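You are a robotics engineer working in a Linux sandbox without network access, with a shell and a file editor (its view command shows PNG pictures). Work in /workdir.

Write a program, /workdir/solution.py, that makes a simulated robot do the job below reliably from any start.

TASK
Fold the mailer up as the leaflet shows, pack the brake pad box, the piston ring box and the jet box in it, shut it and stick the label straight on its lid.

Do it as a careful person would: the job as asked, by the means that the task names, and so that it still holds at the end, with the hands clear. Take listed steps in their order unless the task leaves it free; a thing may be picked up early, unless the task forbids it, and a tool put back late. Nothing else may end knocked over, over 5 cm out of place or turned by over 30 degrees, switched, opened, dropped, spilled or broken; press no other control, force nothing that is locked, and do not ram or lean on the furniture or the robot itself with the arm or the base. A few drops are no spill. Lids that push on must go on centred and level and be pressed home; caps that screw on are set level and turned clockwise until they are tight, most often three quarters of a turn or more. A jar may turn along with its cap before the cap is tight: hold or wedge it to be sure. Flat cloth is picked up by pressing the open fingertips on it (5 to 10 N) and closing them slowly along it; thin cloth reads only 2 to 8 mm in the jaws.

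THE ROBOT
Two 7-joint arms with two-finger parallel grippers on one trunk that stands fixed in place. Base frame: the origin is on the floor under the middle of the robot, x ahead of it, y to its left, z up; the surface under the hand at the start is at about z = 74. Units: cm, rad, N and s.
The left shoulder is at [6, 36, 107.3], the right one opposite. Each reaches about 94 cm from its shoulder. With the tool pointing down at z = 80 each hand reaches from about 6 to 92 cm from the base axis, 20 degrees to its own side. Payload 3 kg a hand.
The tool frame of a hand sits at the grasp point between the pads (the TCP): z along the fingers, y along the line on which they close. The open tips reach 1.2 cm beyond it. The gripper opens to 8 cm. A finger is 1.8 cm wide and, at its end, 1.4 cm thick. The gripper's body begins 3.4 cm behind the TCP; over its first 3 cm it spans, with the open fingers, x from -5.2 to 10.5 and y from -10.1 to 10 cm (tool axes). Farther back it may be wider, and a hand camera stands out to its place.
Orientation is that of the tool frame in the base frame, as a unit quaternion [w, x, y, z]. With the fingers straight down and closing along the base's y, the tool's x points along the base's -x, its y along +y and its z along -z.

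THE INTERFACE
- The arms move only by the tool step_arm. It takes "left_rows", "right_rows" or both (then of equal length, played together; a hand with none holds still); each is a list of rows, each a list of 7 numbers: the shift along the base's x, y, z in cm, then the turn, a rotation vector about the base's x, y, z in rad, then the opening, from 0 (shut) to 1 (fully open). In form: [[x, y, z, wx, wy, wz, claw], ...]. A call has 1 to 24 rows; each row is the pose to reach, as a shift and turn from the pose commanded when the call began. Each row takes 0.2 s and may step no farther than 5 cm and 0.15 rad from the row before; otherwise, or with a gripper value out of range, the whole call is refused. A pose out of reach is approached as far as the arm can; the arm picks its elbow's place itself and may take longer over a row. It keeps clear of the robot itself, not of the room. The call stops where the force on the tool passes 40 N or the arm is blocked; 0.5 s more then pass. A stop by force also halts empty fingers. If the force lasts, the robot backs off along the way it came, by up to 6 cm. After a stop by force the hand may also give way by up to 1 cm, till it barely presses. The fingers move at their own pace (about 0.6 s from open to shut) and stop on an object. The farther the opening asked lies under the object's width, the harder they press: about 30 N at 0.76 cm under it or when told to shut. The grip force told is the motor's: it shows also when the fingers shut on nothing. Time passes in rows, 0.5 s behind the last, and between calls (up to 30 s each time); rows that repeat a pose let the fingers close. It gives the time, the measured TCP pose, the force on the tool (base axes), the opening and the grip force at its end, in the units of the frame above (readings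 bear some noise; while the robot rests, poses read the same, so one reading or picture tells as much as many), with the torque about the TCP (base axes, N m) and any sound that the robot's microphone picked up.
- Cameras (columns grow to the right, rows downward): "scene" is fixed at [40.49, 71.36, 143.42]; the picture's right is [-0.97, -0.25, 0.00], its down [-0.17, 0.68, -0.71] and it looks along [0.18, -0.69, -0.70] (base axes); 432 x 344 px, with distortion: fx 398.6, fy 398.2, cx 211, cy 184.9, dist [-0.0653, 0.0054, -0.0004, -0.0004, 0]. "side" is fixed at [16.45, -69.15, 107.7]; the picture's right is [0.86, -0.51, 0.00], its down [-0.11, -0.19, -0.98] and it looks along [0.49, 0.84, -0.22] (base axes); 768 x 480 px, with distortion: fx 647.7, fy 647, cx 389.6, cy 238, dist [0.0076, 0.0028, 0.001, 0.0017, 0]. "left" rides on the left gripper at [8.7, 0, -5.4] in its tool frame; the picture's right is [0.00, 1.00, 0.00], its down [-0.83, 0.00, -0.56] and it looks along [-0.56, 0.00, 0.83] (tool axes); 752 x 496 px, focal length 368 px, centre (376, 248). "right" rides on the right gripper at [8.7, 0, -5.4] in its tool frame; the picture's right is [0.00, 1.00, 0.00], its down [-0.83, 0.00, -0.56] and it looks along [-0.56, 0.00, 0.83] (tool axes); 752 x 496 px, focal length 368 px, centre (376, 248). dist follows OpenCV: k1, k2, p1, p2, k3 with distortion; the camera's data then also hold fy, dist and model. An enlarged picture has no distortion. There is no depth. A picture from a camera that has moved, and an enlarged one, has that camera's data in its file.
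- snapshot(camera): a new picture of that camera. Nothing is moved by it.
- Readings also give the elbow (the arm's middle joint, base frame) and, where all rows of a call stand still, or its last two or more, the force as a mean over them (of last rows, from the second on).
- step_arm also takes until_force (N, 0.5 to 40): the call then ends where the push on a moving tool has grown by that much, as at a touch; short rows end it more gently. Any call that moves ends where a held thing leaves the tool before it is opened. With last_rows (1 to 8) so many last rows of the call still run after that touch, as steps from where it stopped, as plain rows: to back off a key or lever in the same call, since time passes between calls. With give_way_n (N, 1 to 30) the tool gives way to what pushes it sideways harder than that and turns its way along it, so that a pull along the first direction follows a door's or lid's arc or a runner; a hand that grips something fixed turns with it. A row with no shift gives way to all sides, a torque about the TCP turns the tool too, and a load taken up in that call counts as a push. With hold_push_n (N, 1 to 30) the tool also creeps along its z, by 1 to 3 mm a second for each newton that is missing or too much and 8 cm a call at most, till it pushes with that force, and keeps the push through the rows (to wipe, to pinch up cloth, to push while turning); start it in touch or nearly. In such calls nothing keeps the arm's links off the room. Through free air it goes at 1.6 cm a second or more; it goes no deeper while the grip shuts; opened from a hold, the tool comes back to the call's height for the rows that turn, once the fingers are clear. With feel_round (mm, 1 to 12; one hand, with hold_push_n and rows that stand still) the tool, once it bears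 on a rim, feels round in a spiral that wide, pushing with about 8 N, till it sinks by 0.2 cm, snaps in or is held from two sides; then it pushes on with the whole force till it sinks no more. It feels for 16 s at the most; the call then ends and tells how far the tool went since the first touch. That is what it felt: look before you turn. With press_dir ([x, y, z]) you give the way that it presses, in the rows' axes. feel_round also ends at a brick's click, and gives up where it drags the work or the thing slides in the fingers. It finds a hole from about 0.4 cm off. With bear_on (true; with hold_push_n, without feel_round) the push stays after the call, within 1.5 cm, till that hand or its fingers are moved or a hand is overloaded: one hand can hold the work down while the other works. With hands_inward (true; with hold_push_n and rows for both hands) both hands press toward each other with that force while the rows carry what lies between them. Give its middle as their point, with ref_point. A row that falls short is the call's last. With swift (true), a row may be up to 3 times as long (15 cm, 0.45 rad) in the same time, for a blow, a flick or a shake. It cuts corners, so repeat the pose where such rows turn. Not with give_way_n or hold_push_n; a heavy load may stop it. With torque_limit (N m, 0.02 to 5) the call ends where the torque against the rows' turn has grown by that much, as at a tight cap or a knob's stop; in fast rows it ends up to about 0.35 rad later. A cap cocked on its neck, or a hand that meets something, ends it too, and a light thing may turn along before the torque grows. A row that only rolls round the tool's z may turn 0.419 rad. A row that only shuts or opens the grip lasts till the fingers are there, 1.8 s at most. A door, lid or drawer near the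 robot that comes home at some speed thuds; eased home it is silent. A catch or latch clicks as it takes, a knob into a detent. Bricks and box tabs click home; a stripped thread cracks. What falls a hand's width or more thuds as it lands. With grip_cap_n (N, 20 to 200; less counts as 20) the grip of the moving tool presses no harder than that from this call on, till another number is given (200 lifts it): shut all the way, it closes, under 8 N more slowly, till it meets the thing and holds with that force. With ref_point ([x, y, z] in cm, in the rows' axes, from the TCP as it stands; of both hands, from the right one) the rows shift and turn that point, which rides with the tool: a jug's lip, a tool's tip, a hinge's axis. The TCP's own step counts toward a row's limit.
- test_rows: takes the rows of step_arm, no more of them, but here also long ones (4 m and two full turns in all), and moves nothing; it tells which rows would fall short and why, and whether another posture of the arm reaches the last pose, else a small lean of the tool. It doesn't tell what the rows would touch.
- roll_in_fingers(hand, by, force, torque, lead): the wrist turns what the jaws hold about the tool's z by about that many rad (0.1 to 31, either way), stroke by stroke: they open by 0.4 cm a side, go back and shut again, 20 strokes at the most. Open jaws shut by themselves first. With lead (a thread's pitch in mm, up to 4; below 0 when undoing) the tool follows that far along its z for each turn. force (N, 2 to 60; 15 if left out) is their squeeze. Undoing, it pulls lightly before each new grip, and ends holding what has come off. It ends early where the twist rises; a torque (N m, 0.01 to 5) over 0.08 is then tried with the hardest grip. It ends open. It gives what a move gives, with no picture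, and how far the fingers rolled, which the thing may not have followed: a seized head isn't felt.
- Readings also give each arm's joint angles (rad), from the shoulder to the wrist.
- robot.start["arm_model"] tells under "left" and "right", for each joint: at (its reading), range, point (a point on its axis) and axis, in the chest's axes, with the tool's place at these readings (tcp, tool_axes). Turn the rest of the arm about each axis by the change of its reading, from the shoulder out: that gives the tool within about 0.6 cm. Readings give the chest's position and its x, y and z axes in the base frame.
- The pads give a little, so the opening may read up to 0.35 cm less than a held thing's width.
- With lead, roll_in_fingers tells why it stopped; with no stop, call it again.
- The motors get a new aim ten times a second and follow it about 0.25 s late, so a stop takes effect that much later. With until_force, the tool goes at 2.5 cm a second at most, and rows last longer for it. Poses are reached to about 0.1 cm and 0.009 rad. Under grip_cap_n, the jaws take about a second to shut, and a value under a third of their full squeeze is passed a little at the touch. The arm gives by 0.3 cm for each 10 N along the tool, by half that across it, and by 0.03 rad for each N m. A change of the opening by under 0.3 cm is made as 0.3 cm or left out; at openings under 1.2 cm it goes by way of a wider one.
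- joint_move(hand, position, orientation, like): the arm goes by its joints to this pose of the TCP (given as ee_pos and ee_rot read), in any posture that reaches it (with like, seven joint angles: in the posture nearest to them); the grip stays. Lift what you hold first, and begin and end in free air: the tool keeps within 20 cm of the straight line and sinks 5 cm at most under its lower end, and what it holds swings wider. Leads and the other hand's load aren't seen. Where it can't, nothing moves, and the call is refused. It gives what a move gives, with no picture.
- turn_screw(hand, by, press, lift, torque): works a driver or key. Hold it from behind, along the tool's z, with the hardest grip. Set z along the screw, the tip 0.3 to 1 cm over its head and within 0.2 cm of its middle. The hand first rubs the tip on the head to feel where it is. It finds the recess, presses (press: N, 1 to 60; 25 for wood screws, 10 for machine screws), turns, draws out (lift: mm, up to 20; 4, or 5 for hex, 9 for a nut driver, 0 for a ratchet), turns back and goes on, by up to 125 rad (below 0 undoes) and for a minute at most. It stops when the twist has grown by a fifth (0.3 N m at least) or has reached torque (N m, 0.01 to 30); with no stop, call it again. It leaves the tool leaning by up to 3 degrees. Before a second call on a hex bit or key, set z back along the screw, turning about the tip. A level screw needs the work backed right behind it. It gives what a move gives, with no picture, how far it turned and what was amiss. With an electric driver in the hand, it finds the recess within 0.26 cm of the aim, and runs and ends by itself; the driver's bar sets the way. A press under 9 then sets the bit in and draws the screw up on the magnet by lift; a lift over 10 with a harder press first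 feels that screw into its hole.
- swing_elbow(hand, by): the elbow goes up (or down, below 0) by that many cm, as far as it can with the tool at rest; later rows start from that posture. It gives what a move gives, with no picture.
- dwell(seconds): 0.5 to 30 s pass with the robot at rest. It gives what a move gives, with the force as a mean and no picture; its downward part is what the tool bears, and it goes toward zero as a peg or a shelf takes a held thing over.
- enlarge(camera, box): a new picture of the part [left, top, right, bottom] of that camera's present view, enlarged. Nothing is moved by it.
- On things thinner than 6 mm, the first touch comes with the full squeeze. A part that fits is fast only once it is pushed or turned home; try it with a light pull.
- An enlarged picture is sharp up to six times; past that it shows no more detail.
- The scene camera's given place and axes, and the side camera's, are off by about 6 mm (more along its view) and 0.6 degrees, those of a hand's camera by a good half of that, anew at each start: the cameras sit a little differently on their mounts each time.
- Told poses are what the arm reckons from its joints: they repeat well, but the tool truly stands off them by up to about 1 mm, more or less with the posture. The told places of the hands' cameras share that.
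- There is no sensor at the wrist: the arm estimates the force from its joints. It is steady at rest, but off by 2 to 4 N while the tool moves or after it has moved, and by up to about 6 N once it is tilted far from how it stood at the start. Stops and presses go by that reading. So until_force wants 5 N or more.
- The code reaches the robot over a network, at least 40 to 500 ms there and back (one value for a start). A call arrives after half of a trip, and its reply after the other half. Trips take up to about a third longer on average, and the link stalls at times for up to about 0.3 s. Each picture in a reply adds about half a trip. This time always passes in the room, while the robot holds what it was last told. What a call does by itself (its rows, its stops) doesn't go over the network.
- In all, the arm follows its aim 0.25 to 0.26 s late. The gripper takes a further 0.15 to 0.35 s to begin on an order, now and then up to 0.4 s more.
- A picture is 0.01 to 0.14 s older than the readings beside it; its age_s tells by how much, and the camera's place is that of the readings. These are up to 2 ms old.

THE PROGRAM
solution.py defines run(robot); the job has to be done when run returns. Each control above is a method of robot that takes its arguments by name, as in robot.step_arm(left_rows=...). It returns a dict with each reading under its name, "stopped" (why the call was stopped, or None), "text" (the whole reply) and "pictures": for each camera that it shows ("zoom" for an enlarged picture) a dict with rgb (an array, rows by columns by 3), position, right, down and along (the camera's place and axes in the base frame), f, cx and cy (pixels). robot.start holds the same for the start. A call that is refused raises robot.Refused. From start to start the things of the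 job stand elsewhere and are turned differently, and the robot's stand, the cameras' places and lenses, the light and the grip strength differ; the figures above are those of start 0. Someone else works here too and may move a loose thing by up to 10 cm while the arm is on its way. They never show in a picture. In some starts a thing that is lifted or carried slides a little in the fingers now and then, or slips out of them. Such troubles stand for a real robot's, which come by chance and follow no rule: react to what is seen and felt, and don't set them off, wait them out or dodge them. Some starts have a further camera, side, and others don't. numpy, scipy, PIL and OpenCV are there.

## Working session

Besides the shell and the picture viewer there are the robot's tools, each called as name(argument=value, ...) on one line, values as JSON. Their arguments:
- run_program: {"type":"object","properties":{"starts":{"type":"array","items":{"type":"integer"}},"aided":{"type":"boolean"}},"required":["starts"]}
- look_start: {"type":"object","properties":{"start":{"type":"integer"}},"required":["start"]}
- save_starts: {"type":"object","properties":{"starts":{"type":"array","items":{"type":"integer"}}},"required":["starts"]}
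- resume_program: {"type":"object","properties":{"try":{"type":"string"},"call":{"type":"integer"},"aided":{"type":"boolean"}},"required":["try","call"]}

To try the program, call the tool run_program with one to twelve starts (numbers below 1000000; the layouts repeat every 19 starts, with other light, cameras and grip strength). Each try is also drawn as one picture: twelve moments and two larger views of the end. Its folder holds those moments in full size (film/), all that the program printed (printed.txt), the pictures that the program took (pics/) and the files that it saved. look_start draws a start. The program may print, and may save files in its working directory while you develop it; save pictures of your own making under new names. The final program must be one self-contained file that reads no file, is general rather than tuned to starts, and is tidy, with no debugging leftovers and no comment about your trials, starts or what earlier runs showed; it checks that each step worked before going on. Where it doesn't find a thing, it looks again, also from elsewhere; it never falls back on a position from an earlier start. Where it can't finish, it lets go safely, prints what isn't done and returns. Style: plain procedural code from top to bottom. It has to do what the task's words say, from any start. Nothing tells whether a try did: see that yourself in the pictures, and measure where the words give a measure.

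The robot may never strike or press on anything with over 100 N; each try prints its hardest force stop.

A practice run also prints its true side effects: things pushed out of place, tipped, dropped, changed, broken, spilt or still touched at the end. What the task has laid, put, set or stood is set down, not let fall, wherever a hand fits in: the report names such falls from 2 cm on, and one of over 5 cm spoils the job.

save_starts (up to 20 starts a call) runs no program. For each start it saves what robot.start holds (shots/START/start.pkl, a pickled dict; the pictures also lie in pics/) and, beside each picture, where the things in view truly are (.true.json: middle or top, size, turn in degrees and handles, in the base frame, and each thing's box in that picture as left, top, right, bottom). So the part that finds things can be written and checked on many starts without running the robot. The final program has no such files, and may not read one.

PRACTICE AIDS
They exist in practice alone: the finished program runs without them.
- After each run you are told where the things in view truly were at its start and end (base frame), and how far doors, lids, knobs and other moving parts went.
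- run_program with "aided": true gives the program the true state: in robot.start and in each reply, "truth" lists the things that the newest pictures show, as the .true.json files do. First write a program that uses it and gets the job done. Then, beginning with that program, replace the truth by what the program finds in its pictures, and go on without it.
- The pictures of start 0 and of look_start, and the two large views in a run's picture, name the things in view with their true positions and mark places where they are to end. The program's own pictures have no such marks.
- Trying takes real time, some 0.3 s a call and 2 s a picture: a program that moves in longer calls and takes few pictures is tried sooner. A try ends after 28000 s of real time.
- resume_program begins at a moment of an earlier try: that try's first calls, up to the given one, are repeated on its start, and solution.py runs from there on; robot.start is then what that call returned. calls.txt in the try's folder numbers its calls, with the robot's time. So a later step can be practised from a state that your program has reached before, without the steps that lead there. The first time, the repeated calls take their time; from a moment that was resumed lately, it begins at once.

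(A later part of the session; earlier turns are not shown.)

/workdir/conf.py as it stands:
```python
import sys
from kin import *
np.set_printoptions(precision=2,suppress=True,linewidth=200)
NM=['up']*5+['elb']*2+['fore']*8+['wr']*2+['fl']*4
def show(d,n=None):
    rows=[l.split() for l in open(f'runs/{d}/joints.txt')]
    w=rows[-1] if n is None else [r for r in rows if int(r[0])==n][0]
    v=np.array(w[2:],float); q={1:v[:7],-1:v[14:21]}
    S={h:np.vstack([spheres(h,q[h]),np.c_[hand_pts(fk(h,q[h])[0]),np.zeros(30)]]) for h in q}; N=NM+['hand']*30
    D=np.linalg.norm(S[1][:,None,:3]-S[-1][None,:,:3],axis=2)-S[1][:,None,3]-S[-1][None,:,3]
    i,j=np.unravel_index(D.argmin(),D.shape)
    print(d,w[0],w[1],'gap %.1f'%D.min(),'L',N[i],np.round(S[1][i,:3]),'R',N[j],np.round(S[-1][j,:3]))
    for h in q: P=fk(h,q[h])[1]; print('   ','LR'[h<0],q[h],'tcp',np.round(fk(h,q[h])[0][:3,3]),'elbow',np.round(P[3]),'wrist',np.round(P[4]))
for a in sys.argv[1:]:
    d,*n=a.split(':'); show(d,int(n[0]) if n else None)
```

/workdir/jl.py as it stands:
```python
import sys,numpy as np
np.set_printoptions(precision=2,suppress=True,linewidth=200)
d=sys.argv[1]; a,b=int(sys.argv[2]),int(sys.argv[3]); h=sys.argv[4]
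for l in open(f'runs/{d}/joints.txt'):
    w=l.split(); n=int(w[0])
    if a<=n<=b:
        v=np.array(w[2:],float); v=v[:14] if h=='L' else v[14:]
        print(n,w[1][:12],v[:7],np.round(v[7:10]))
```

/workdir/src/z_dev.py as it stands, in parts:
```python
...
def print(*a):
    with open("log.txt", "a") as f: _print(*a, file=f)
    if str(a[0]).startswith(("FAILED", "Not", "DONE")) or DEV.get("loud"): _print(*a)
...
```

run_program(starts=[8,9,12,15,1,18], aided=true)

```text
start 8: the program crashed; ended at 452 s after 201 calls; force stops 0; side effects: parcel back is still touched; parcel left dust is still touched; parcel left back ear is still touched; picture: runs/068_start8/film.png
truly, at the start (base frame, cm): mailer middle [45.6, -2.4, 74.1], turned -100.0 degrees; brake pad box middle [70.9, 18.4, 74.9], turned -85.0 degrees; mailer inside top [45.9, -2.5, 74.3], turned -100.0 degrees; piston ring box middle [78.8, 4.8, 74.8], turned 106.0 degrees; jet box middle [85.3, 19.2, 74.8], turned -116.0 degrees; label middle [68.5, -32.7, 81.5], turned -121.0 degrees; mailer right back ear middle [52.9, -16.1, 74.1], turned to 0.0 degrees (shut 90.0, open 0.0); mailer left inner wall middle [49.2, 18.4, 74.1], turned to 0.0 degrees (shut 90.0, open 0.0); mailer right outer wall middle [43.3, -15.6, 74.1], turned to 0.0 degrees (shut 90.0, open 0.0); mailer right wall top middle [42.6, -19.4, 74.1], turned to 0.0 degrees (shut 90.0, open 0.0); mailer right inner wall middle [41.9, -23.2, 74.1], turned to 0.0 degrees (shut 90.0, open 0.0); mailer left wall top middle [48.5, 14.6, 74.1], turned to 0.0 degrees (shut 90.0, open 0.0); mailer right lid wing middle [62.6, -16.9, 74.1], turned to 0.0 degrees (shut 90.0, open 0.0); mailer back wall middle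 [55.1, -4.0, 74.1], turned to -0.0 degrees (shut 90.0, open 0.0); mailer left outer wall middle [47.9, 10.8, 74.1], turned to 0.0 degrees (shut 90.0, open 0.0); mailer right front ear middle [34.0, -12.8, 74.1], turned to -0.0 degrees (shut 90.0, open 0.0)
truly, at the end (base frame, cm): mailer middle [43.4, -3.2, 74.2], turned -88.0 degrees; brake pad box middle [70.9, 18.4, 74.9], turned -85.0 degrees; mailer inside top [43.8, -3.1, 74.3], turned -88.0 degrees; piston ring box middle [78.8, 4.8, 74.8], turned 106.0 degrees; jet box middle [85.3, 19.2, 74.8], turned -116.0 degrees; label middle [68.5, -32.7, 81.5], turned -121.0 degrees; mailer left back ear middle [49.0, 3.8, 77.6], turned to 172.0 degrees (shut 90.0, open 0.0); mailer right back ear middle [47.1, -12.4, 77.6], turned to 93.7 degrees (shut 90.0, open 0.0); mailer right front ear middle [40.0, -12.6, 77.8], turned to 93.7 degrees (shut 90.0, open 0.0); mailer right outer wall middle [43.8, -16.6, 74.2], turned to 0.4 degrees (shut 90.0, open 0.0); mailer left outer wall middle [43.0, 10.2, 74.1], turned to -0.0 degrees (shut 90.0, open 0.0); mailer back wall middle [49.6, -3.0, 77.7], turned to 88.6 degrees (shut 90.0, open 0.0); mailer right wall top middle [43.9, -20.4, 74.2], turned to 0.1 degrees (shut 90.0, open 0.0); mailer left lid wing middle [50.5, 8.4, 87.2], turned to -6.6 degrees (shut 90.0, open 0.0); mailer left front ear middle [39.4, 5.7, 77.8], turned to 100.1 degrees (shut 90.0, open 0.0); mailer left wall top middle [42.8, 14.1, 74.2], turned to 0.6 degrees (shut 90.0, open 0.0)
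truly, parts that move: mailer right back ear turns from 90 (shut) to 0 (open) degrees: 0 at the start, 0 to 172 on the way, 93.7 at the end; mailer left inner wall turns from 90 (shut) to 0 (open) degrees: 0 at the start, 0 to 0.3 on the way, 0.2 at the end; mailer right outer wall turns from 90 (shut) to 0 (open) degrees: 0 at the start, -0.8 to 0.5 on the way, 0.4 at the end; mailer right wall top turns from 90 (shut) to 0 (open) degrees: 0 at the start, -0.3 to 0.2 on the way, 0.1 at the end; mailer right inner wall turns from 90 (shut) to 0 (open) degrees: 0 at the start, 0 to 0.4 on the way, 0.4 at the end; mailer left wall top turns from 90 (shut) to 0 (open) degrees: 0 at the start, -0.3 to 0.6 on the way, 0.6 at the end; mailer right lid wing turns from 90 (shut) to 0 (open) degrees: 0 at the start, -4.8 to 0.1 on the way, -0.9 at the end; mailer back wall turns from 90 (shut) to 0 (open) degrees: -0 at the start, -0 to 133.7 on the way, 88.6 at the end
Traceback (most recent call last):
  File "solution.py", line 1663, in run
    try: eval(name if "(" in name else name + "()")
         ~~~~^^^^^^^^^^^^^^^^^^^^^^^^^^^^^^^^^^^^^^
  File "<string>", line 1, in <module>
  File "solution.py", line 1072, in roll_side_wall
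    lock_side_wall(hand)
    ~~~~~~~~~~~~~~^^^^^^
  File "solution.py", line 1097, in lock_side_wall
    rock_wall(hand)
    ~~~~~~~~~^^^^^^
  File "solution.py", line 1085, in rock_wall
    tab("closed", hand)
    ~~~^^^^^^^^^^^^^^^^
  File "solution.py", line 1569, in tab
    a, b, c = (T["mailer %s %s" % (n, k)]["now"] for k in ("outer wall", "wall top", "inner wall"))
    ^^^^^^^
  File "solution.py", line 1569, in <genexpr>
    a, b, c = (T["mailer %s %s" % (n, k)]["now"] for k in ("outer wall", "wall top", "inner wall"))
               ~^^^^^^^^^^^^^^^^^^^^^^^^^
KeyError: 'mailer right inner wall'

start 9: the program ran to its end; ended at 554 s after 237 calls; force stops 0; side effects: parcel front is still touched; picture: runs/068_start9/film.png
truly, at the start (base frame, cm): mailer middle [36.4, 14.7, 74.1], turned -100.0 degrees; brake pad box middle [54.9, 31.3, 74.9], turned -80.0 degrees; mailer inside top [36.8, 14.7, 74.3], turned -100.0 degrees; piston ring box middle [70.5, 35.0, 74.8], turned 149.0 degrees; jet box middle [69.9, 25.4, 74.8], turned 162.0 degrees; label middle [53.0, -18.5, 81.5], turned -111.0 degrees; label feeder middle [56.7, -20.0, 77.7], turned -111.0 degrees; mailer left inner wall middle [40.1, 35.5, 74.1], turned to 0.0 degrees (shut 90.0, open 0.0); mailer leaflet middle [82.4, 7.5, 88.5], turned -91.0 degrees; mailer left wall top middle [39.4, 31.8, 74.1], turned to 0.0 degrees (shut 90.0, open 0.0); mailer right lid wing middle [53.4, 0.2, 74.1], turned to 0.0 degrees (shut 90.0, open 0.0); mailer left outer wall middle [38.8, 27.9, 74.1], turned to 0.0 degrees (shut 90.0, open 0.0); mailer left back ear middle [48.0, 25.1, 74.1], turned to 0.0 degrees (shut 90.0, open 0.0); mailer tuck flap middle [64.4, 9.8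, 74.1], turned to -0.0 degrees (shut 90.0, open 0.0); mailer right back ear middle [43.7, 1.0, 74.1], turned to 0.0 degrees (shut 90.0, open 0.0); mailer left front ear middle [29.1, 28.5, 74.1], turned to -0.0 degrees (shut 90.0, open 0.0)
truly, at the end (base frame, cm): mailer middle [33.5, 3.1, 74.2], turned -86.0 degrees; brake pad box middle [54.9, 31.3, 74.9], turned -80.0 degrees; mailer inside top [33.9, 3.1, 74.3], turned -86.0 degrees; piston ring box middle [70.5, 35.0, 74.8], turned 149.0 degrees; jet box middle [69.9, 25.4, 74.8], turned 162.0 degrees; label middle [53.0, -18.5, 81.5], turned -111.0 degrees; mailer right front ear middle [30.8, -6.6, 77.5], turned to 89.9 degrees (shut 90.0, open 0.0); mailer right inner wall middle [34.1, -6.0, 77.8], turned to 90.8 degrees (shut 90.0, open 0.0); mailer right wall top middle [34.1, -6.4, 81.3], turned to 88.7 degrees (shut 90.0, open 0.0); mailer right outer wall middle [34.2, -6.7, 77.7], turned to 89.6 degrees (shut 90.0, open 0.0); mailer front wall middle [27.4, 2.7, 77.7], turned to 90.5 degrees (shut 90.0, open 0.0); mailer right back ear middle [37.6, -6.1, 77.7], turned to 89.8 degrees (shut 90.0, open 0.0); mailer back wall middle [39.8, 3.5, 77.7], turned to 87.9 degrees (shut 90.0, open 0.0); mailer left lid wing middle [39.6, 14.9, 87.3], turned to -1.3 degrees (shut 90.0, open 0.0); mailer right lid wing middle [41.0, -7.8, 87.3], turned to 0.2 degrees (shut 90.0, open 0.0); mailer left front ear middle [29.5, 11.7, 77.6], turned to 102.7 degrees (shut 90.0, open 0.0)
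truly, parts that move: mailer left inner wall turns from 90 (shut) to 0 (open) degrees: 0 at the start, 0 to 0.6 on the way, 0.6 at the end; mailer left wall top turns from 90 (shut) to 0 (open) degrees: 0 at the start, -0.3 to 1 on the way, 0.9 at the end; mailer right lid wing turns from 90 (shut) to 0 (open) degrees: 0 at the start, 0 to 0.2 on the way, 0.2 at the end; mailer left outer wall turns from 90 (shut) to 0 (open) degrees: 0 at the start, -0.7 to 4.1 on the way, 0.3 at the end; mailer left back ear turns from 90 (shut) to 0 (open) degrees: 0 at the start, 0 to 172 on the way, 103.5 at the end; mailer tuck flap turns from 90 (shut) to 0 (open) degrees: -0 at the start, -0 to 0.1 on the way, 0.1 at the end; mailer right back ear turns from 90 (shut) to 0 (open) degrees: 0 at the start, 0 to 172 on the way, 89.8 at the end; mailer left front ear turns from 90 (shut) to 0 (open) degrees: -0 at the start, -44.4 to 172 on the way, 102.7 at the end
FAILED in raise_side_wall(LEFT) a hand could not go its way [1035, 563]

start 12: the program ran to its end; ended at 116 s after 65 calls; force stops 0; side effects: parcel front is still touched; picture: runs/068_start12/film.png
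truly, at the start (base frame, cm): mailer middle [48.9, -6.3, 74.1], turned -84.0 degrees; brake pad box middle [52.3, 29.1, 74.9], turned 95.0 degrees; mailer inside top [49.3, -6.2, 74.3], turned -84.0 degrees; piston ring box middle [69.8, 26.4, 74.8], turned 37.0 degrees; jet box middle [60.2, 16.7, 74.8], turned -85.0 degrees; label middle [60.5, -26.0, 81.5], turned -115.0 degrees; mailer right outer wall middle [50.3, -19.6, 74.1], turned to 0.0 degrees (shut 90.0, open 0.0); mailer right wall top middle [50.7, -23.5, 74.1], turned to 0.0 degrees (shut 90.0, open 0.0); mailer right back ear middle [59.7, -17.4, 74.1], turned to 0.0 degrees (shut 90.0, open 0.0); mailer left inner wall middle [46.6, 14.7, 74.2], turned to -0.0 degrees (shut 90.0, open 0.0); mailer left lid wing middle [66.8, 7.1, 74.2], turned to 0.0 degrees (shut 90.0, open 0.0); mailer left back ear middle [57.1, 7.0, 74.1], turned to 0.0 degrees (shut 90.0, open 0.0); label feeder middle [64.2, -27.7, 77.7], turned -115.0 degrees; mailer right front ear middle [40.7, -19.5, 74.1], turned to -0.0 degrees (shut 90.0, open 0.0); mailer right inner wall middle [51.2, -27.3, 74.1], turned to 0.0 degrees (shut 90.0, open 0.0); mailer back wall middle [58.5, -5.2, 74.1], turned to -0.0 degrees (shut 90.0, open 0.0)
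truly, at the end (base frame, cm): mailer middle [43.8, -4.8, 80.2], turned -89.0 degrees; brake pad box middle [52.3, 29.1, 74.9], turned 95.0 degrees; mailer inside top [44.0, -4.8, 79.8], turned -89.0 degrees; piston ring box middle [69.8, 26.4, 74.8], turned 37.0 degrees; jet box middle [60.2, 16.7, 74.8], turned -85.0 degrees; label middle [60.4, -26.1, 81.5], turned -114.0 degrees; mailer left front ear middle [42.6, 7.4, 89.6], turned to 0.0 degrees (shut 90.0, open 0.0); mailer tuck flap middle [67.3, -4.5, 74.2], turned to 0.0 degrees (shut 90.0, open 0.0); mailer front wall middle [42.8, -4.8, 89.7], turned to 17.3 degrees (shut 90.0, open 0.0); mailer right lid wing middle [58.3, -16.0, 74.2], turned to 0.2 degrees (shut 90.0, open 0.0); mailer lid middle [58.2, -4.6, 74.2], turned to 0.0 degrees (shut 90.0, open 0.0); mailer left outer wall middle [43.6, 8.6, 80.2], turned to -0.1 degrees (shut 90.0, open 0.0); mailer left wall top middle [43.5, 12.5, 80.2], turned to 0.0 degrees (shut 90.0, open 0.0); label feeder middle [64.1, -27.7, 77.7], turned -114.0 degrees; mailer left inner wall middle [43.5, 16.3, 80.2], turned to 0.0 degrees (shut 90.0, open 0.0); mailer left back ear middle [48.3, 7.5, 74.2], turned to 0.2 degrees (shut 90.0, open 0.0)
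truly, parts that move: mailer right outer wall turns from 90 (shut) to 0 (open) degrees: 0 at the start, 0 to 0 on the way, -0 at the end; mailer right wall top turns from 90 (shut) to 0 (open) degrees: 0 at the start, 0 to 0.2 on the way, 0.2 at the end; mailer right back ear turns from 90 (shut) to 0 (open) degrees: 0 at the start, 0 to 0.5 on the way, 0.5 at the end; mailer left inner wall turns from 90 (shut) to 0 (open) degrees: -0 at the start, -0 to -0 on the way, 0 at the end; mailer left lid wing turns from 90 (shut) to 0 (open) degrees: 0 at the start, 0 to 0.4 on the way, 0.4 at the end; mailer left back ear turns from 90 (shut) to 0 (open) degrees: 0 at the start, 0 to 0.3 on the way, 0.2 at the end; mailer right front ear turns from 90 (shut) to 0 (open) degrees: -0 at the start, -0 to -0 on the way, 0 at the end; mailer right inner wall turns from 90 (shut) to 0 (open) degrees: 0 at the start, 0 to 0 on the way, -0 at the end
FAILED in crease_back_wall a hand could not go its way [839, 684, 563]

start 15: the program ran to its end; ended at 673 s after 320 calls; force stops 0; side effects: none; picture: runs/068_start15/film.png
truly, at the start (base frame, cm): mailer middle [43.2, 6.8, 74.1], turned -109.0 degrees; brake pad box middle [60.4, 23.3, 74.9], turned -96.0 degrees; mailer inside top [43.6, 6.7, 74.3], turned -109.0 degrees; piston ring box middle [70.8, 23.2, 74.8], turned -87.0 degrees; jet box middle [82.4, 29.2, 74.8], turned 73.0 degrees; label middle [60.0, -25.7, 81.5], turned -76.0 degrees; label feeder middle [63.9, -24.7, 77.7], turned -76.0 degrees; mailer right lid wing middle [57.8, -10.2, 74.1], turned to 0.0 degrees (shut 90.0, open 0.0); mailer right back ear middle [48.3, -7.9, 74.1], turned to 0.0 degrees (shut 90.0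, open 0.0); mailer left inner wall middle [50.0, 26.8, 74.1], turned to 0.0 degrees (shut 90.0, open 0.0); mailer right wall top middle [37.7, -9.6, 74.1], turned to 0.0 degrees (shut 90.0, open 0.0); mailer right inner wall middle [36.4, -13.2, 74.1], turned to 0.0 degrees (shut 90.0, open 0.0); mailer right outer wall middle [38.9, -5.9, 74.1], turned to 0.0 degrees (shut 90.0, open 0.0); mailer left wall top middle [48.7, 23.2, 74.1], turned to 0.0 degrees (shut 90.0, open 0.0); mailer lid middle [61.4, 0.6, 74.1], turned to -0.0 degrees (shut 90.0, open 0.0); mailer back wall middle [52.4, 3.7, 74.1], turned to -0.0 degrees (shut 90.0, open 0.0)
truly, at the end (base frame, cm): mailer middle [38.4, 6.4, 74.1], turned -89.0 degrees; brake pad box middle [38.5, 10.3, 75.2], turned -90.0 degrees; mailer inside top [38.8, 6.4, 74.3], turned -89.0 degrees; piston ring box middle [40.9, 3.3, 75.1], turned 1.0 degrees; jet box middle [82.4, 29.2, 74.8], turned 73.0 degrees; label middle [60.0, -25.7, 81.5], turned -76.0 degrees; mailer right lid wing middle [44.9, -4.9, 87.3], turned to -0.9 degrees (shut 90.0, open 0.0); mailer leaflet middle [81.6, 1.9, 88.5], turned -74.0 degrees; mailer tuck flap middle [45.0, 6.5, 96.4], turned to 0.0 degrees (shut 90.0, open 0.0); mailer right wall top middle [38.5, -3.1, 81.3], turned to 89.0 degrees (shut 90.0, open 0.0); door lever middle [97.1, 51.2, 102.1], turned to -0.0 degrees (shut 0.0, open 40.0); mailer right outer wall middle [38.5, -3.4, 77.7], turned to 89.6 degrees (shut 90.0, open 0.0); mailer lid middle [44.8, 6.5, 87.2], turned to -0.9 degrees (shut 90.0, open 0.0); mailer right front ear middle [35.1, -3.1, 77.6], turned to 89.6 degrees (shut 90.0, open 0.0); mailer right inner wall middle [38.5, -2.7, 77.8], turned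 to 90.4 degrees (shut 90.0, open 0.0); mailer right back ear middle [41.9, -3.0, 77.6], turned to 89.5 degrees (shut 90.0, open 0.0)
truly, parts that move: mailer right lid wing turns from 90 (shut) to 0 (open) degrees: 0 at the start, -4.7 to 0.3 on the way, -0.9 at the end; mailer right back ear turns from 90 (shut) to 0 (open) degrees: 0 at the start, 0 to 172 on the way, 89.5 at the end; mailer left inner wall turns from 90 (shut) to 0 (open) degrees: 0 at the start, 0 to 108 on the way, 90.3 at the end; mailer right wall top turns from 90 (shut) to 0 (open) degrees: 0 at the start, -0.3 to 98.6 on the way, 89 at the end; mailer right inner wall turns from 90 (shut) to 0 (open) degrees: 0 at the start, 0 to 109.7 on the way, 90.4 at the end; mailer right outer wall turns from 90 (shut) to 0 (open) degrees: 0 at the start, -0.6 to 90.8 on the way, 89.6 at the end; mailer left wall top turns from 90 (shut) to 0 (open) degrees: 0 at the start, -0.3 to 99.2 on the way, 89.2 at the end; mailer lid turns from 90 (shut) to 0 (open) degrees: -0 at the start, -4.8 to 2.7 on the way, -0.9 at the end
FAILED in pack a hand could not go its way [1347, 1293, 563]

start 1: the program ran to its end; ended at 77 s after 52 calls; force stops 0; side effects: parcel front is still touched; picture: runs/068_start1/film.png
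truly, at the start (base frame, cm): mailer middle [47.1, -10.3, 74.1], turned -109.0 degrees; brake pad box middle [66.4, 17.9, 74.9], turned 38.0 degrees; mailer inside top [47.5, -10.5, 74.3], turned -109.0 degrees; piston ring box middle [81.3, 20.3, 74.8], turned -135.0 degrees; jet box middle [65.6, 5.8, 74.8], turned -105.0 degrees; label middle [64.3, -38.9, 81.5], turned -89.0 degrees; mailer right lid wing middle [61.7, -27.4, 74.1], turned to 0.0 degrees (shut 90.0, open 0.0); mailer right back ear middle [52.2, -25.1, 74.1], turned to 0.0 degrees (shut 90.0, open 0.0); label feeder middle [68.3, -38.9, 77.7], turned -89.0 degrees; mailer right wall top middle [41.5, -26.7, 74.1], turned to 0.0 degrees (shut 90.0, open 0.0); mailer right outer wall middle [42.8, -23.0, 74.1], turned to 0.0 degrees (shut 90.0, open 0.0); mailer right inner wall middle [40.3, -30.3, 74.1], turned to 0.0 degrees (shut 90.0, open 0.0); mailer lid middle [65.3, -16.6, 74.1], turned to -0.0 degrees (shut 90.0, open 0.0); mailer back wall middle [56.3, -13.5, 74.1], turned to -0.0 degrees (shut 90.0, open 0.0); mailer tuck flap middle [74.0, -19.6, 74.1], turned to -0.0 degrees (shut 90.0, open 0.0); washed float bowl middle [58.0, -55.5, 75.8], turned -90.0 degrees
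truly, at the end (base frame, cm): mailer middle [39.3, -7.9, 75.3], turned -109.0 degrees; brake pad box middle [66.4, 17.9, 74.9], turned 38.0 degrees; mailer inside top [39.7, -8.1, 75.4], turned -109.0 degrees; piston ring box middle [81.3, 20.3, 74.8], turned -135.0 degrees; jet box middle [65.6, 5.8, 74.8], turned -105.0 degrees; label middle [64.3, -38.9, 81.5], turned -89.0 degrees; mailer right front ear middle [29.5, -17.5, 79.5], turned to -0.0 degrees (shut 90.0, open 0.0); mailer front wall middle [33.5, -5.9, 79.6], turned to 82.1 degrees (shut 90.0, open 0.0); mailer tuck flap middle [66.1, -17.2, 74.2], turned to 0.0 degrees (shut 90.0, open 0.0); mailer right outer wall middle [34.9, -20.6, 75.3], turned to 0.1 degrees (shut 90.0, open 0.0); mailer left lid wing middle [61.2, -3.5, 74.2], turned to 1.3 degrees (shut 90.0, open 0.0); mailer lid middle [57.4, -14.2, 74.2], turned to 2.7 degrees (shut 90.0, open 0.0); mailer right wall top middle [33.6, -24.3, 75.3], turned to -0.1 degrees (shut 90.0, open 0.0); mailer right inner wall middle [32.4, -27.9, 75.3], turned to -0.0 degrees (shut 90.0, open 0.0); mailer right back ear middle [44.3, -22.6, 74.3], turned to 0.1 degrees (shut 90.0, open 0.0); mailer back wall middle [48.4, -11.1, 74.3], turned to 4.5 degrees (shut 90.0, open 0.0)
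truly, parts that move: mailer right lid wing turns from 90 (shut) to 0 (open) degrees: 0 at the start, 0 to 0 on the way, 0 at the end; mailer right back ear turns from 90 (shut) to 0 (open) degrees: 0 at the start, 0 to 0.1 on the way, 0.1 at the end; mailer right wall top turns from 90 (shut) to 0 (open) degrees: 0 at the start, -0.1 to 0 on the way, -0.1 at the end; mailer right outer wall turns from 90 (shut) to 0 (open) degrees: 0 at the start, 0 to 0.1 on the way, 0.1 at the end; mailer right inner wall turns from 90 (shut) to 0 (open) degrees: 0 at the start, 0 to 0 on the way, -0 at the end; mailer lid turns from 90 (shut) to 0 (open) degrees: -0 at the start, -0 to 2.7 on the way, 2.7 at the end; mailer back wall turns from 90 (shut) to 0 (open) degrees: -0 at the start, -0 to 4.5 on the way, 4.5 at the end; mailer tuck flap turns from 90 (shut) to 0 (open) degrees: -0 at the start, -0 to -0 on the way, 0 at the end
FAILED in crease_back_wall a hand could not go its way [834, 690, 563]

start 18: the program ran to its end; ended at 189 s after 88 calls; force stops 0; side effects: parcel front is still touched; parcel right inner is still touched; picture: runs/068_start18/film.png
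truly, at the start (base frame, cm): mailer middle [36.3, -1.9, 74.1], turned -100.0 degrees; brake pad box middle [52.8, 22.4, 74.9], turned -3.0 degrees; mailer inside top [36.7, -1.9, 74.3], turned -100.0 degrees; piston ring box middle [65.9, 21.7, 74.8], turned -139.0 degrees; jet box middle [59.7, 13.0, 74.8], turned -101.0 degrees; label middle [51.9, -28.8, 81.5], turned -112.0 degrees; label feeder middle [55.6, -30.3, 77.7], turned -112.0 degrees; mailer right lid wing middle [53.3, -16.4, 74.1], turned to 0.0 degrees (shut 90.0, open 0.0); mailer right back ear middle [43.6, -15.6, 74.1], turned to 0.0 degrees (shut 90.0, open 0.0); mailer lid middle [55.2, -5.2, 74.1], turned to -0.0 degrees (shut 90.0, open 0.0); mailer tuck flap middle [64.3, -6.8, 74.1], turned to -0.0 degrees (shut 90.0, open 0.0); mailer right wall top middle [33.3, -18.9, 74.1], turned to 0.0 degrees (shut 90.0, open 0.0); mailer back wall middle [45.9, -3.6, 74.1], turned to -0.0 degrees (shut 90.0, open 0.0); mailer right inner wall middle [32.6, -22.7, 74.1], turned to 0.0 degrees (shut 90.0, open 0.0); mailer right outer wall middle [34.0, -15.1, 74.1], turned to 0.0 degrees (shut 90.0, open 0.0); mailer left inner wall middle [39.9, 18.9, 74.1], turned to 0.0 degrees (shut 90.0, open 0.0)
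truly, at the end (base frame, cm): mailer middle [33.5, -2.1, 74.2], turned -91.0 degrees; brake pad box middle [52.8, 22.4, 74.9], turned -3.0 degrees; mailer inside top [33.9, -2.1, 74.3], turned -91.0 degrees; piston ring box middle [65.9, 21.7, 74.8], turned -139.0 degrees; jet box middle [59.7, 13.0, 74.8], turned -101.0 degrees; label middle [51.9, -28.8, 81.5], turned -112.0 degrees; mailer right inner wall middle [33.1, -23.2, 74.1], turned to 0.3 degrees (shut 90.0, open 0.0); mailer right wall top middle [33.2, -19.4, 74.1], turned to -0.3 degrees (shut 90.0, open 0.0); mailer front wall middle [29.5, -2.1, 77.0], turned to 126.4 degrees (shut 90.0, open 0.0); mailer right outer wall middle [33.3, -15.5, 74.2], turned to 0.0 degrees (shut 90.0, open 0.0); mailer left front ear middle [28.6, 9.9, 77.6], turned to -26.1 degrees (shut 90.0, open 0.0); mailer right front ear middle [28.2, -14.0, 77.6], turned to -26.1 degrees (shut 90.0, open 0.0); mailer right back ear middle [41.0, -14.5, 77.2], turned to 0.1 degrees (shut 90.0, open 0.0); mailer left outer wall middle [33.7, 11.3, 74.2], turned to 0.1 degrees (shut 90.0, open 0.0); mailer back wall middle [41.3, -2.3, 77.3], turned to 62.8 degrees (shut 90.0, open 0.0); mailer left wall top middle [33.8, 15.2, 74.2], turned to -0.3 degrees (shut 90.0, open 0.0)
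truly, parts that move: mailer right lid wing turns from 90 (shut) to 0 (open) degrees: 0 at the start, 0 to 0.1 on the way, 0.1 at the end; mailer right back ear turns from 90 (shut) to 0 (open) degrees: 0 at the start, 0 to 0.1 on the way, 0.1 at the end; mailer lid turns from 90 (shut) to 0 (open) degrees: -0 at the start, -0 to 2.7 on the way, 0 at the end; mailer tuck flap turns from 90 (shut) to 0 (open) degrees: -0 at the start, -0 to 0.1 on the way, 0 at the end; mailer right wall top turns from 90 (shut) to 0 (open) degrees: 0 at the start, -0.3 to 0 on the way, -0.3 at the end; mailer back wall turns from 90 (shut) to 0 (open) degrees: -0 at the start, -0 to 133.6 on the way, 62.8 at the end; mailer right inner wall turns from 90 (shut) to 0 (open) degrees: 0 at the start, 0 to 0.3 on the way, 0.3 at the end; mailer right outer wall turns from 90 (shut) to 0 (open) degrees: 0 at the start, -0.5 to 0.2 on the way, 0 at the end
FAILED in fold_front_ears a hand could not go its way [988, 876, 563]
```

```bash
cd /workdir; for s in 9 12 15 1 18; do echo == $s; grep "#" runs/068_start$s/log.txt | grep -v click | cut -c1-200 | tail -3; done; grep -v "blank:\|survey\|\] label:\|opened" runs/068_start15/log.txt | tail -5 | cut -c1-200; python3 conf.py 068_start9 068_start12 068_start15 068_start1 068_start18; python3 jl.py 068_start9 226 237 L; python3 jl.py 068_start1 44 52 L;  python3 jl.py 068_start18 74 88 L; python3 jl.py 068_start12 50 64 R
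```

```text
== 9
  #209 stopped in row 5 (right hand): the held thing left the tool; the comma 
  #210 stopped in row 6 (right hand): the held thing left the tool; the comma 
  #236  left hand out of reach, approached as far as the arm can: row 13 (row 13: joint 4 at its end (1 is at the shoulder); short by 0.6 cm and 0.122 rad)
== 12
== 15
  #92 stopped in row 4 (left hand): the held thing left the tool; the comman 
  #319 stopped in row 18 (left hand): the arm was blocked (forearm on somethi the left forearm leant on something, up to 14 N stops so far: 1 
== 1
  #50  left hand out of reach, approached as far as the arm can: row 12 (row 12: the arm is stretched; short by 0.5 cm and 0.035 rad)
  #51  left hand out of reach, approached as far as the arm can: row 2 (row 2: the arm is stretched; short by 3.1 cm and 0.0 rad)
== 18
  #87  left hand out of reach, approached as far as the arm can: row 7 (row 7: the arm would meet the other arm; short by 0.4 cm and 0.0 rad)
[306] lowered: B=89 Li=90 Ri=90 Rt=89 M=[-0.1 -0.1 -0.   0.3  0. ] b[0.16, 3.6, 1.2] p[2.45, -2.84, 2.7] | L[ 1  2 -1] 5.09 R[ 1  1 -1] 7.99
[314] chosen: Lt=89 Ri=90 Rt=89 M=[-0.1 -0.  -0.   0.4  0. ] b[0.17, 3.9, 1.2] p[2.45, -3.14, 1.1] | L[ 0 -1  0] 7.99 R[ 0  0 -1] 7.99 room=0.03 leaf=3915
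  #319 stopped in row 18 (left hand): the arm was blocked (forearm on somethi the left forearm leant on something, up to 14 N stops so far: 1 
FAILED in pack a hand could not go its way [1347, 1293, 563]
[320] failed: Ri=90 Rt=89 M=[-0.1 -0.  -0.   0.4  0. ] b[0.17, 3.9, 1.2] p[2.45, -3.14, 1.1] | L[ 0  0 -1] 7.99 R[ 0  0 -4] 7.99
068_start9 236 go gap 14.2 L elb [ -2.   5. 115.] R fore [ 18. -15. 116.]
    L [-1.09 -1.43  1.15  3.03  1.55  2.01 -1.07] tcp [32. 26. 95.] elbow [ -2.   5. 115.] wrist [ 26.  33. 115.]
    R [ 1.26  0.23 -0.23  2.74  0.28  0.19 -0.87] tcp [28. -4. 79.] elbow [ 12. -22. 136.] wrist [ 22. -10. 100.]
068_start12 64 go gap 12.0 L hand [53. -0. 95.] R hand [60. -7. 88.]
    L [ 0.01  0.12  0.7   2.41  0.19  0.6  -1.  ] tcp [43.  2. 92.] elbow [ 16.  31. 138.] wrist [ 37.  10. 112.]
    R [0.19 0.85 0.15 1.6  0.34 0.89 0.9 ] tcp [ 67. -11.  77.] elbow [ 34. -29. 122.] wrist [ 63. -18.  98.]
068_start15 319 go gap 43.5 L fore [ 43.  35. 114.] R fl [ 37. -21. 119.]
    L [-0.02  1.05  0.18  1.11 -0.18  1.   -0.63] tcp [82. 29. 81.] elbow [ 37.  35. 116.] wrist [ 74.  31. 102.]
    R [ 1.03 -0.75 -0.51  2.64 -0.37  1.21 -0.81] tcp [ 37. -21. 108.] elbow [  1. -52. 135.] wrist [ 31. -27. 129.]
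068_start1 51 go gap 17.5 L hand [ 59. -13.  87.] R hand [ 42. -13.  86.]
    L [0.52 1.42 0.18 0.46 0.18 1.44 1.01] tcp [ 67. -11.  80.] elbow [ 33.  19. 104.] wrist [ 67.  -2. 101.]
    R [-0.15  0.12  0.84  2.96  0.01 -0.05 -0.56] tcp [ 31. -12.  82.] elbow [ 16. -31. 138.] wrist [ 23. -21. 101.]
068_start18 87 go gap 5.1 L hand [27. -7. 90.] R fore [ 27. -17.  96.]
    L [-0.75 -0.85  1.93  2.57  1.38  0.8   0.03] tcp [30.  3. 80.] elbow [ -7.  13. 126.] wrist [ 21.   4. 100.]
    R [-1.85 -0.4   2.63  2.76  1.41  0.19 -2.15] tcp [ 34. -22.  76.] elbow [ 15. -19. 134.] wrist [ 27. -17.  96.]
226 set_jaws [-2.33 -0.68  2.33  2.64  1.71  1.61  0.07] [38. 24. 78.]
228 go [-2.29 -0.65  2.15  2.67  1.59  1.47  0.1 ] [38. 32. 78.]
229 go [-1.64 -0.47  1.25  2.76  1.21  1.53  0.36] [38. 36. 92.]
231 go [-1.64 -0.46  1.25  2.75  1.21  1.53  0.36] [38. 35. 92.]
232 go [-0.67 -1.2   0.93  2.9   1.06  1.43 -1.29] [34. 26. 99.]
233 go [-0.5  -1.22  0.94  2.83  0.87  1.4  -1.76] [ 32.  23. 101.]
236 go [-1.09 -1.43  1.15  3.03  1.55  2.01 -1.07] [32. 26. 95.]
45 go [0.47 0.83 0.17 1.64 0.   1.15 0.29] [52.  1. 76.]
46 go [0.45 0.71 0.18 1.59 0.02 1.31 0.28] [54.  1. 84.]
47 go [ 0.35  0.3   0.13  1.97 -0.05  0.88  0.18] [60.  8. 96.]
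48 go [ 0.35  0.3   0.13  1.97 -0.05  0.88  0.18] [60.  8. 96.]
49 go [ 0.35  0.3   0.13  1.97 -0.05  0.88  0.18] [60.  8. 96.]
50 go [0.52 1.41 0.17 0.39 0.18 1.51 1.02] [ 68. -11.  83.]
51 go [0.52 1.42 0.18 0.46 0.18 1.44 1.01] [ 67. -11.  80.]
74 go [ 0.46  0.32 -0.02  2.83 -0.57 -0.01 -0.56] [34. 18. 76.]
75 press_down [ 0.46  0.32 -0.02  2.83 -0.57 -0.01 -0.56] [34. 18. 76.]
76 move [ 0.46  0.32 -0.02  2.83 -0.57 -0.01 -0.56] [34. 18. 76.]
77 press_down [ 0.46  0.32 -0.02  2.83 -0.57 -0.01 -0.56] [34. 18. 76.]
78 go [ 0.16 -0.29  0.5   2.93  0.3   0.49 -1.2 ] [34. 18. 89.]
79 go [ 0.22 -0.66  0.39  2.81  0.29  0.97 -1.21] [ 33.  17. 101.]
82 travel [ 0.15 -0.64  1.2   2.81  0.86  0.81  0.59] [19.  3. 91.]
83 go [-0.75 -0.5   2.24  2.71  1.31  0.4   0.26] [19.  3. 77.]
84 go [-0.74 -0.97  1.91  2.55  1.45  0.9  -0.  ] [30.  3. 79.]
85 go [-0.83 -0.89  1.98  2.53  1.42  0.81 -0.01] [31.  3. 78.]
87 go [-0.75 -0.85  1.93  2.57  1.38  0.8   0.03] [30.  3. 80.]
51 go [0.21 0.5  0.17 2.3  0.09 0.82 0.24] [ 44. -18.  76.]
52 go [0.19 0.31 0.17 2.27 0.1  1.03 0.23] [ 46. -18.  84.]
53 go [ 0.1  -0.14  0.08  2.55  0.02  0.73  0.11] [ 50. -28.  96.]
54 go [ 0.1  -0.14  0.08  2.55  0.01  0.74  0.11] [ 50. -28.  96.]
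55 go [ 0.1  -0.14  0.08  2.55  0.02  0.74  0.11] [ 50. -28.  96.]
56 go [0.19 0.74 0.15 1.63 0.33 0.96 0.92] [ 67. -11.  83.]
57 go [0.2  0.86 0.15 1.58 0.33 0.89 0.9 ] [ 67. -10.  77.]
58 press_down [0.2  0.86 0.15 1.58 0.33 0.89 0.9 ] [ 67. -10.  77.]
59 press_down [0.21 0.89 0.14 1.56 0.32 0.89 0.91] [ 67. -10.  76.]
60 go [0.2  0.89 0.14 1.57 0.33 0.87 0.91] [ 67. -10.  76.]
63 go [0.2  0.89 0.14 1.57 0.33 0.87 0.9 ] [ 67. -10.  76.]
64 go [0.19 0.85 0.15 1.6  0.34 0.89 0.9 ] [ 67. -11.  77.]
```

```bash
cd /workdir; awk '$1>=56 && $1<=64 {print $1,$2,$24,$25,$26}' runs/068_start12/joints.txt; grep -v blank runs/068_start12/log.txt | tail -4 | cut -c1-160; python3 - <<'E'
import cv2,numpy as np,glob
a=sorted(glob.glob('runs/068_start15/film/*'));b=sorted(glob.glob('runs/068_start12/film/*'))
print(a[-3:],b[-3:])
ims=[cv2.resize(cv2.imread(f),(660,440)) for f in (a[-1],a[-2],b[-1],b[-2])]
cv2.imwrite('v/sc.jpg',np.vstack([np.hstack(ims[:2]),np.hstack(ims[2:])]))
E
```

```text
56 go 66.8 -10.59 82.86
57 go 66.83 -10.44 76.87
58 press_down 66.9 -10.46 76.71
59 press_down 66.84 -10.45 75.77
60 go 67.11 -10.5 75.75
63 go 67.07 -10.48 75.75
64 go 66.73 -10.6 77.11
[50] pinch the front wall: F=68 M=[0.3 0.  0.1 0.2 0. ]  | L[ 1 -2  0] 0.30 R[-1 -1 10] 7.99
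[61] flipped: B=133 F=-33 M=[ 10.9   0.2   4.7   0.5 133. ]  | L[3 3 7] 0.30 R[ 2  0 12] 0.00
FAILED in crease_back_wall a hand could not go its way [839, 684, 563]
[65] failed: F=17 M=[ 5.3  0.2  6.2  0.5 78. ]  | L[ 1 -1  1] 0.30 R[ 2 -1 -3] 0.00
['runs/068_start15/film/09_454s.png', 'runs/068_start15/film/10_562s.png', 'runs/068_start15/film/11_673s.png'] ['runs/068_start12/film/09_82s.png', 'runs/068_start12/film/10_112s.png', 'runs/068_start12/film/11_116s.png']
```

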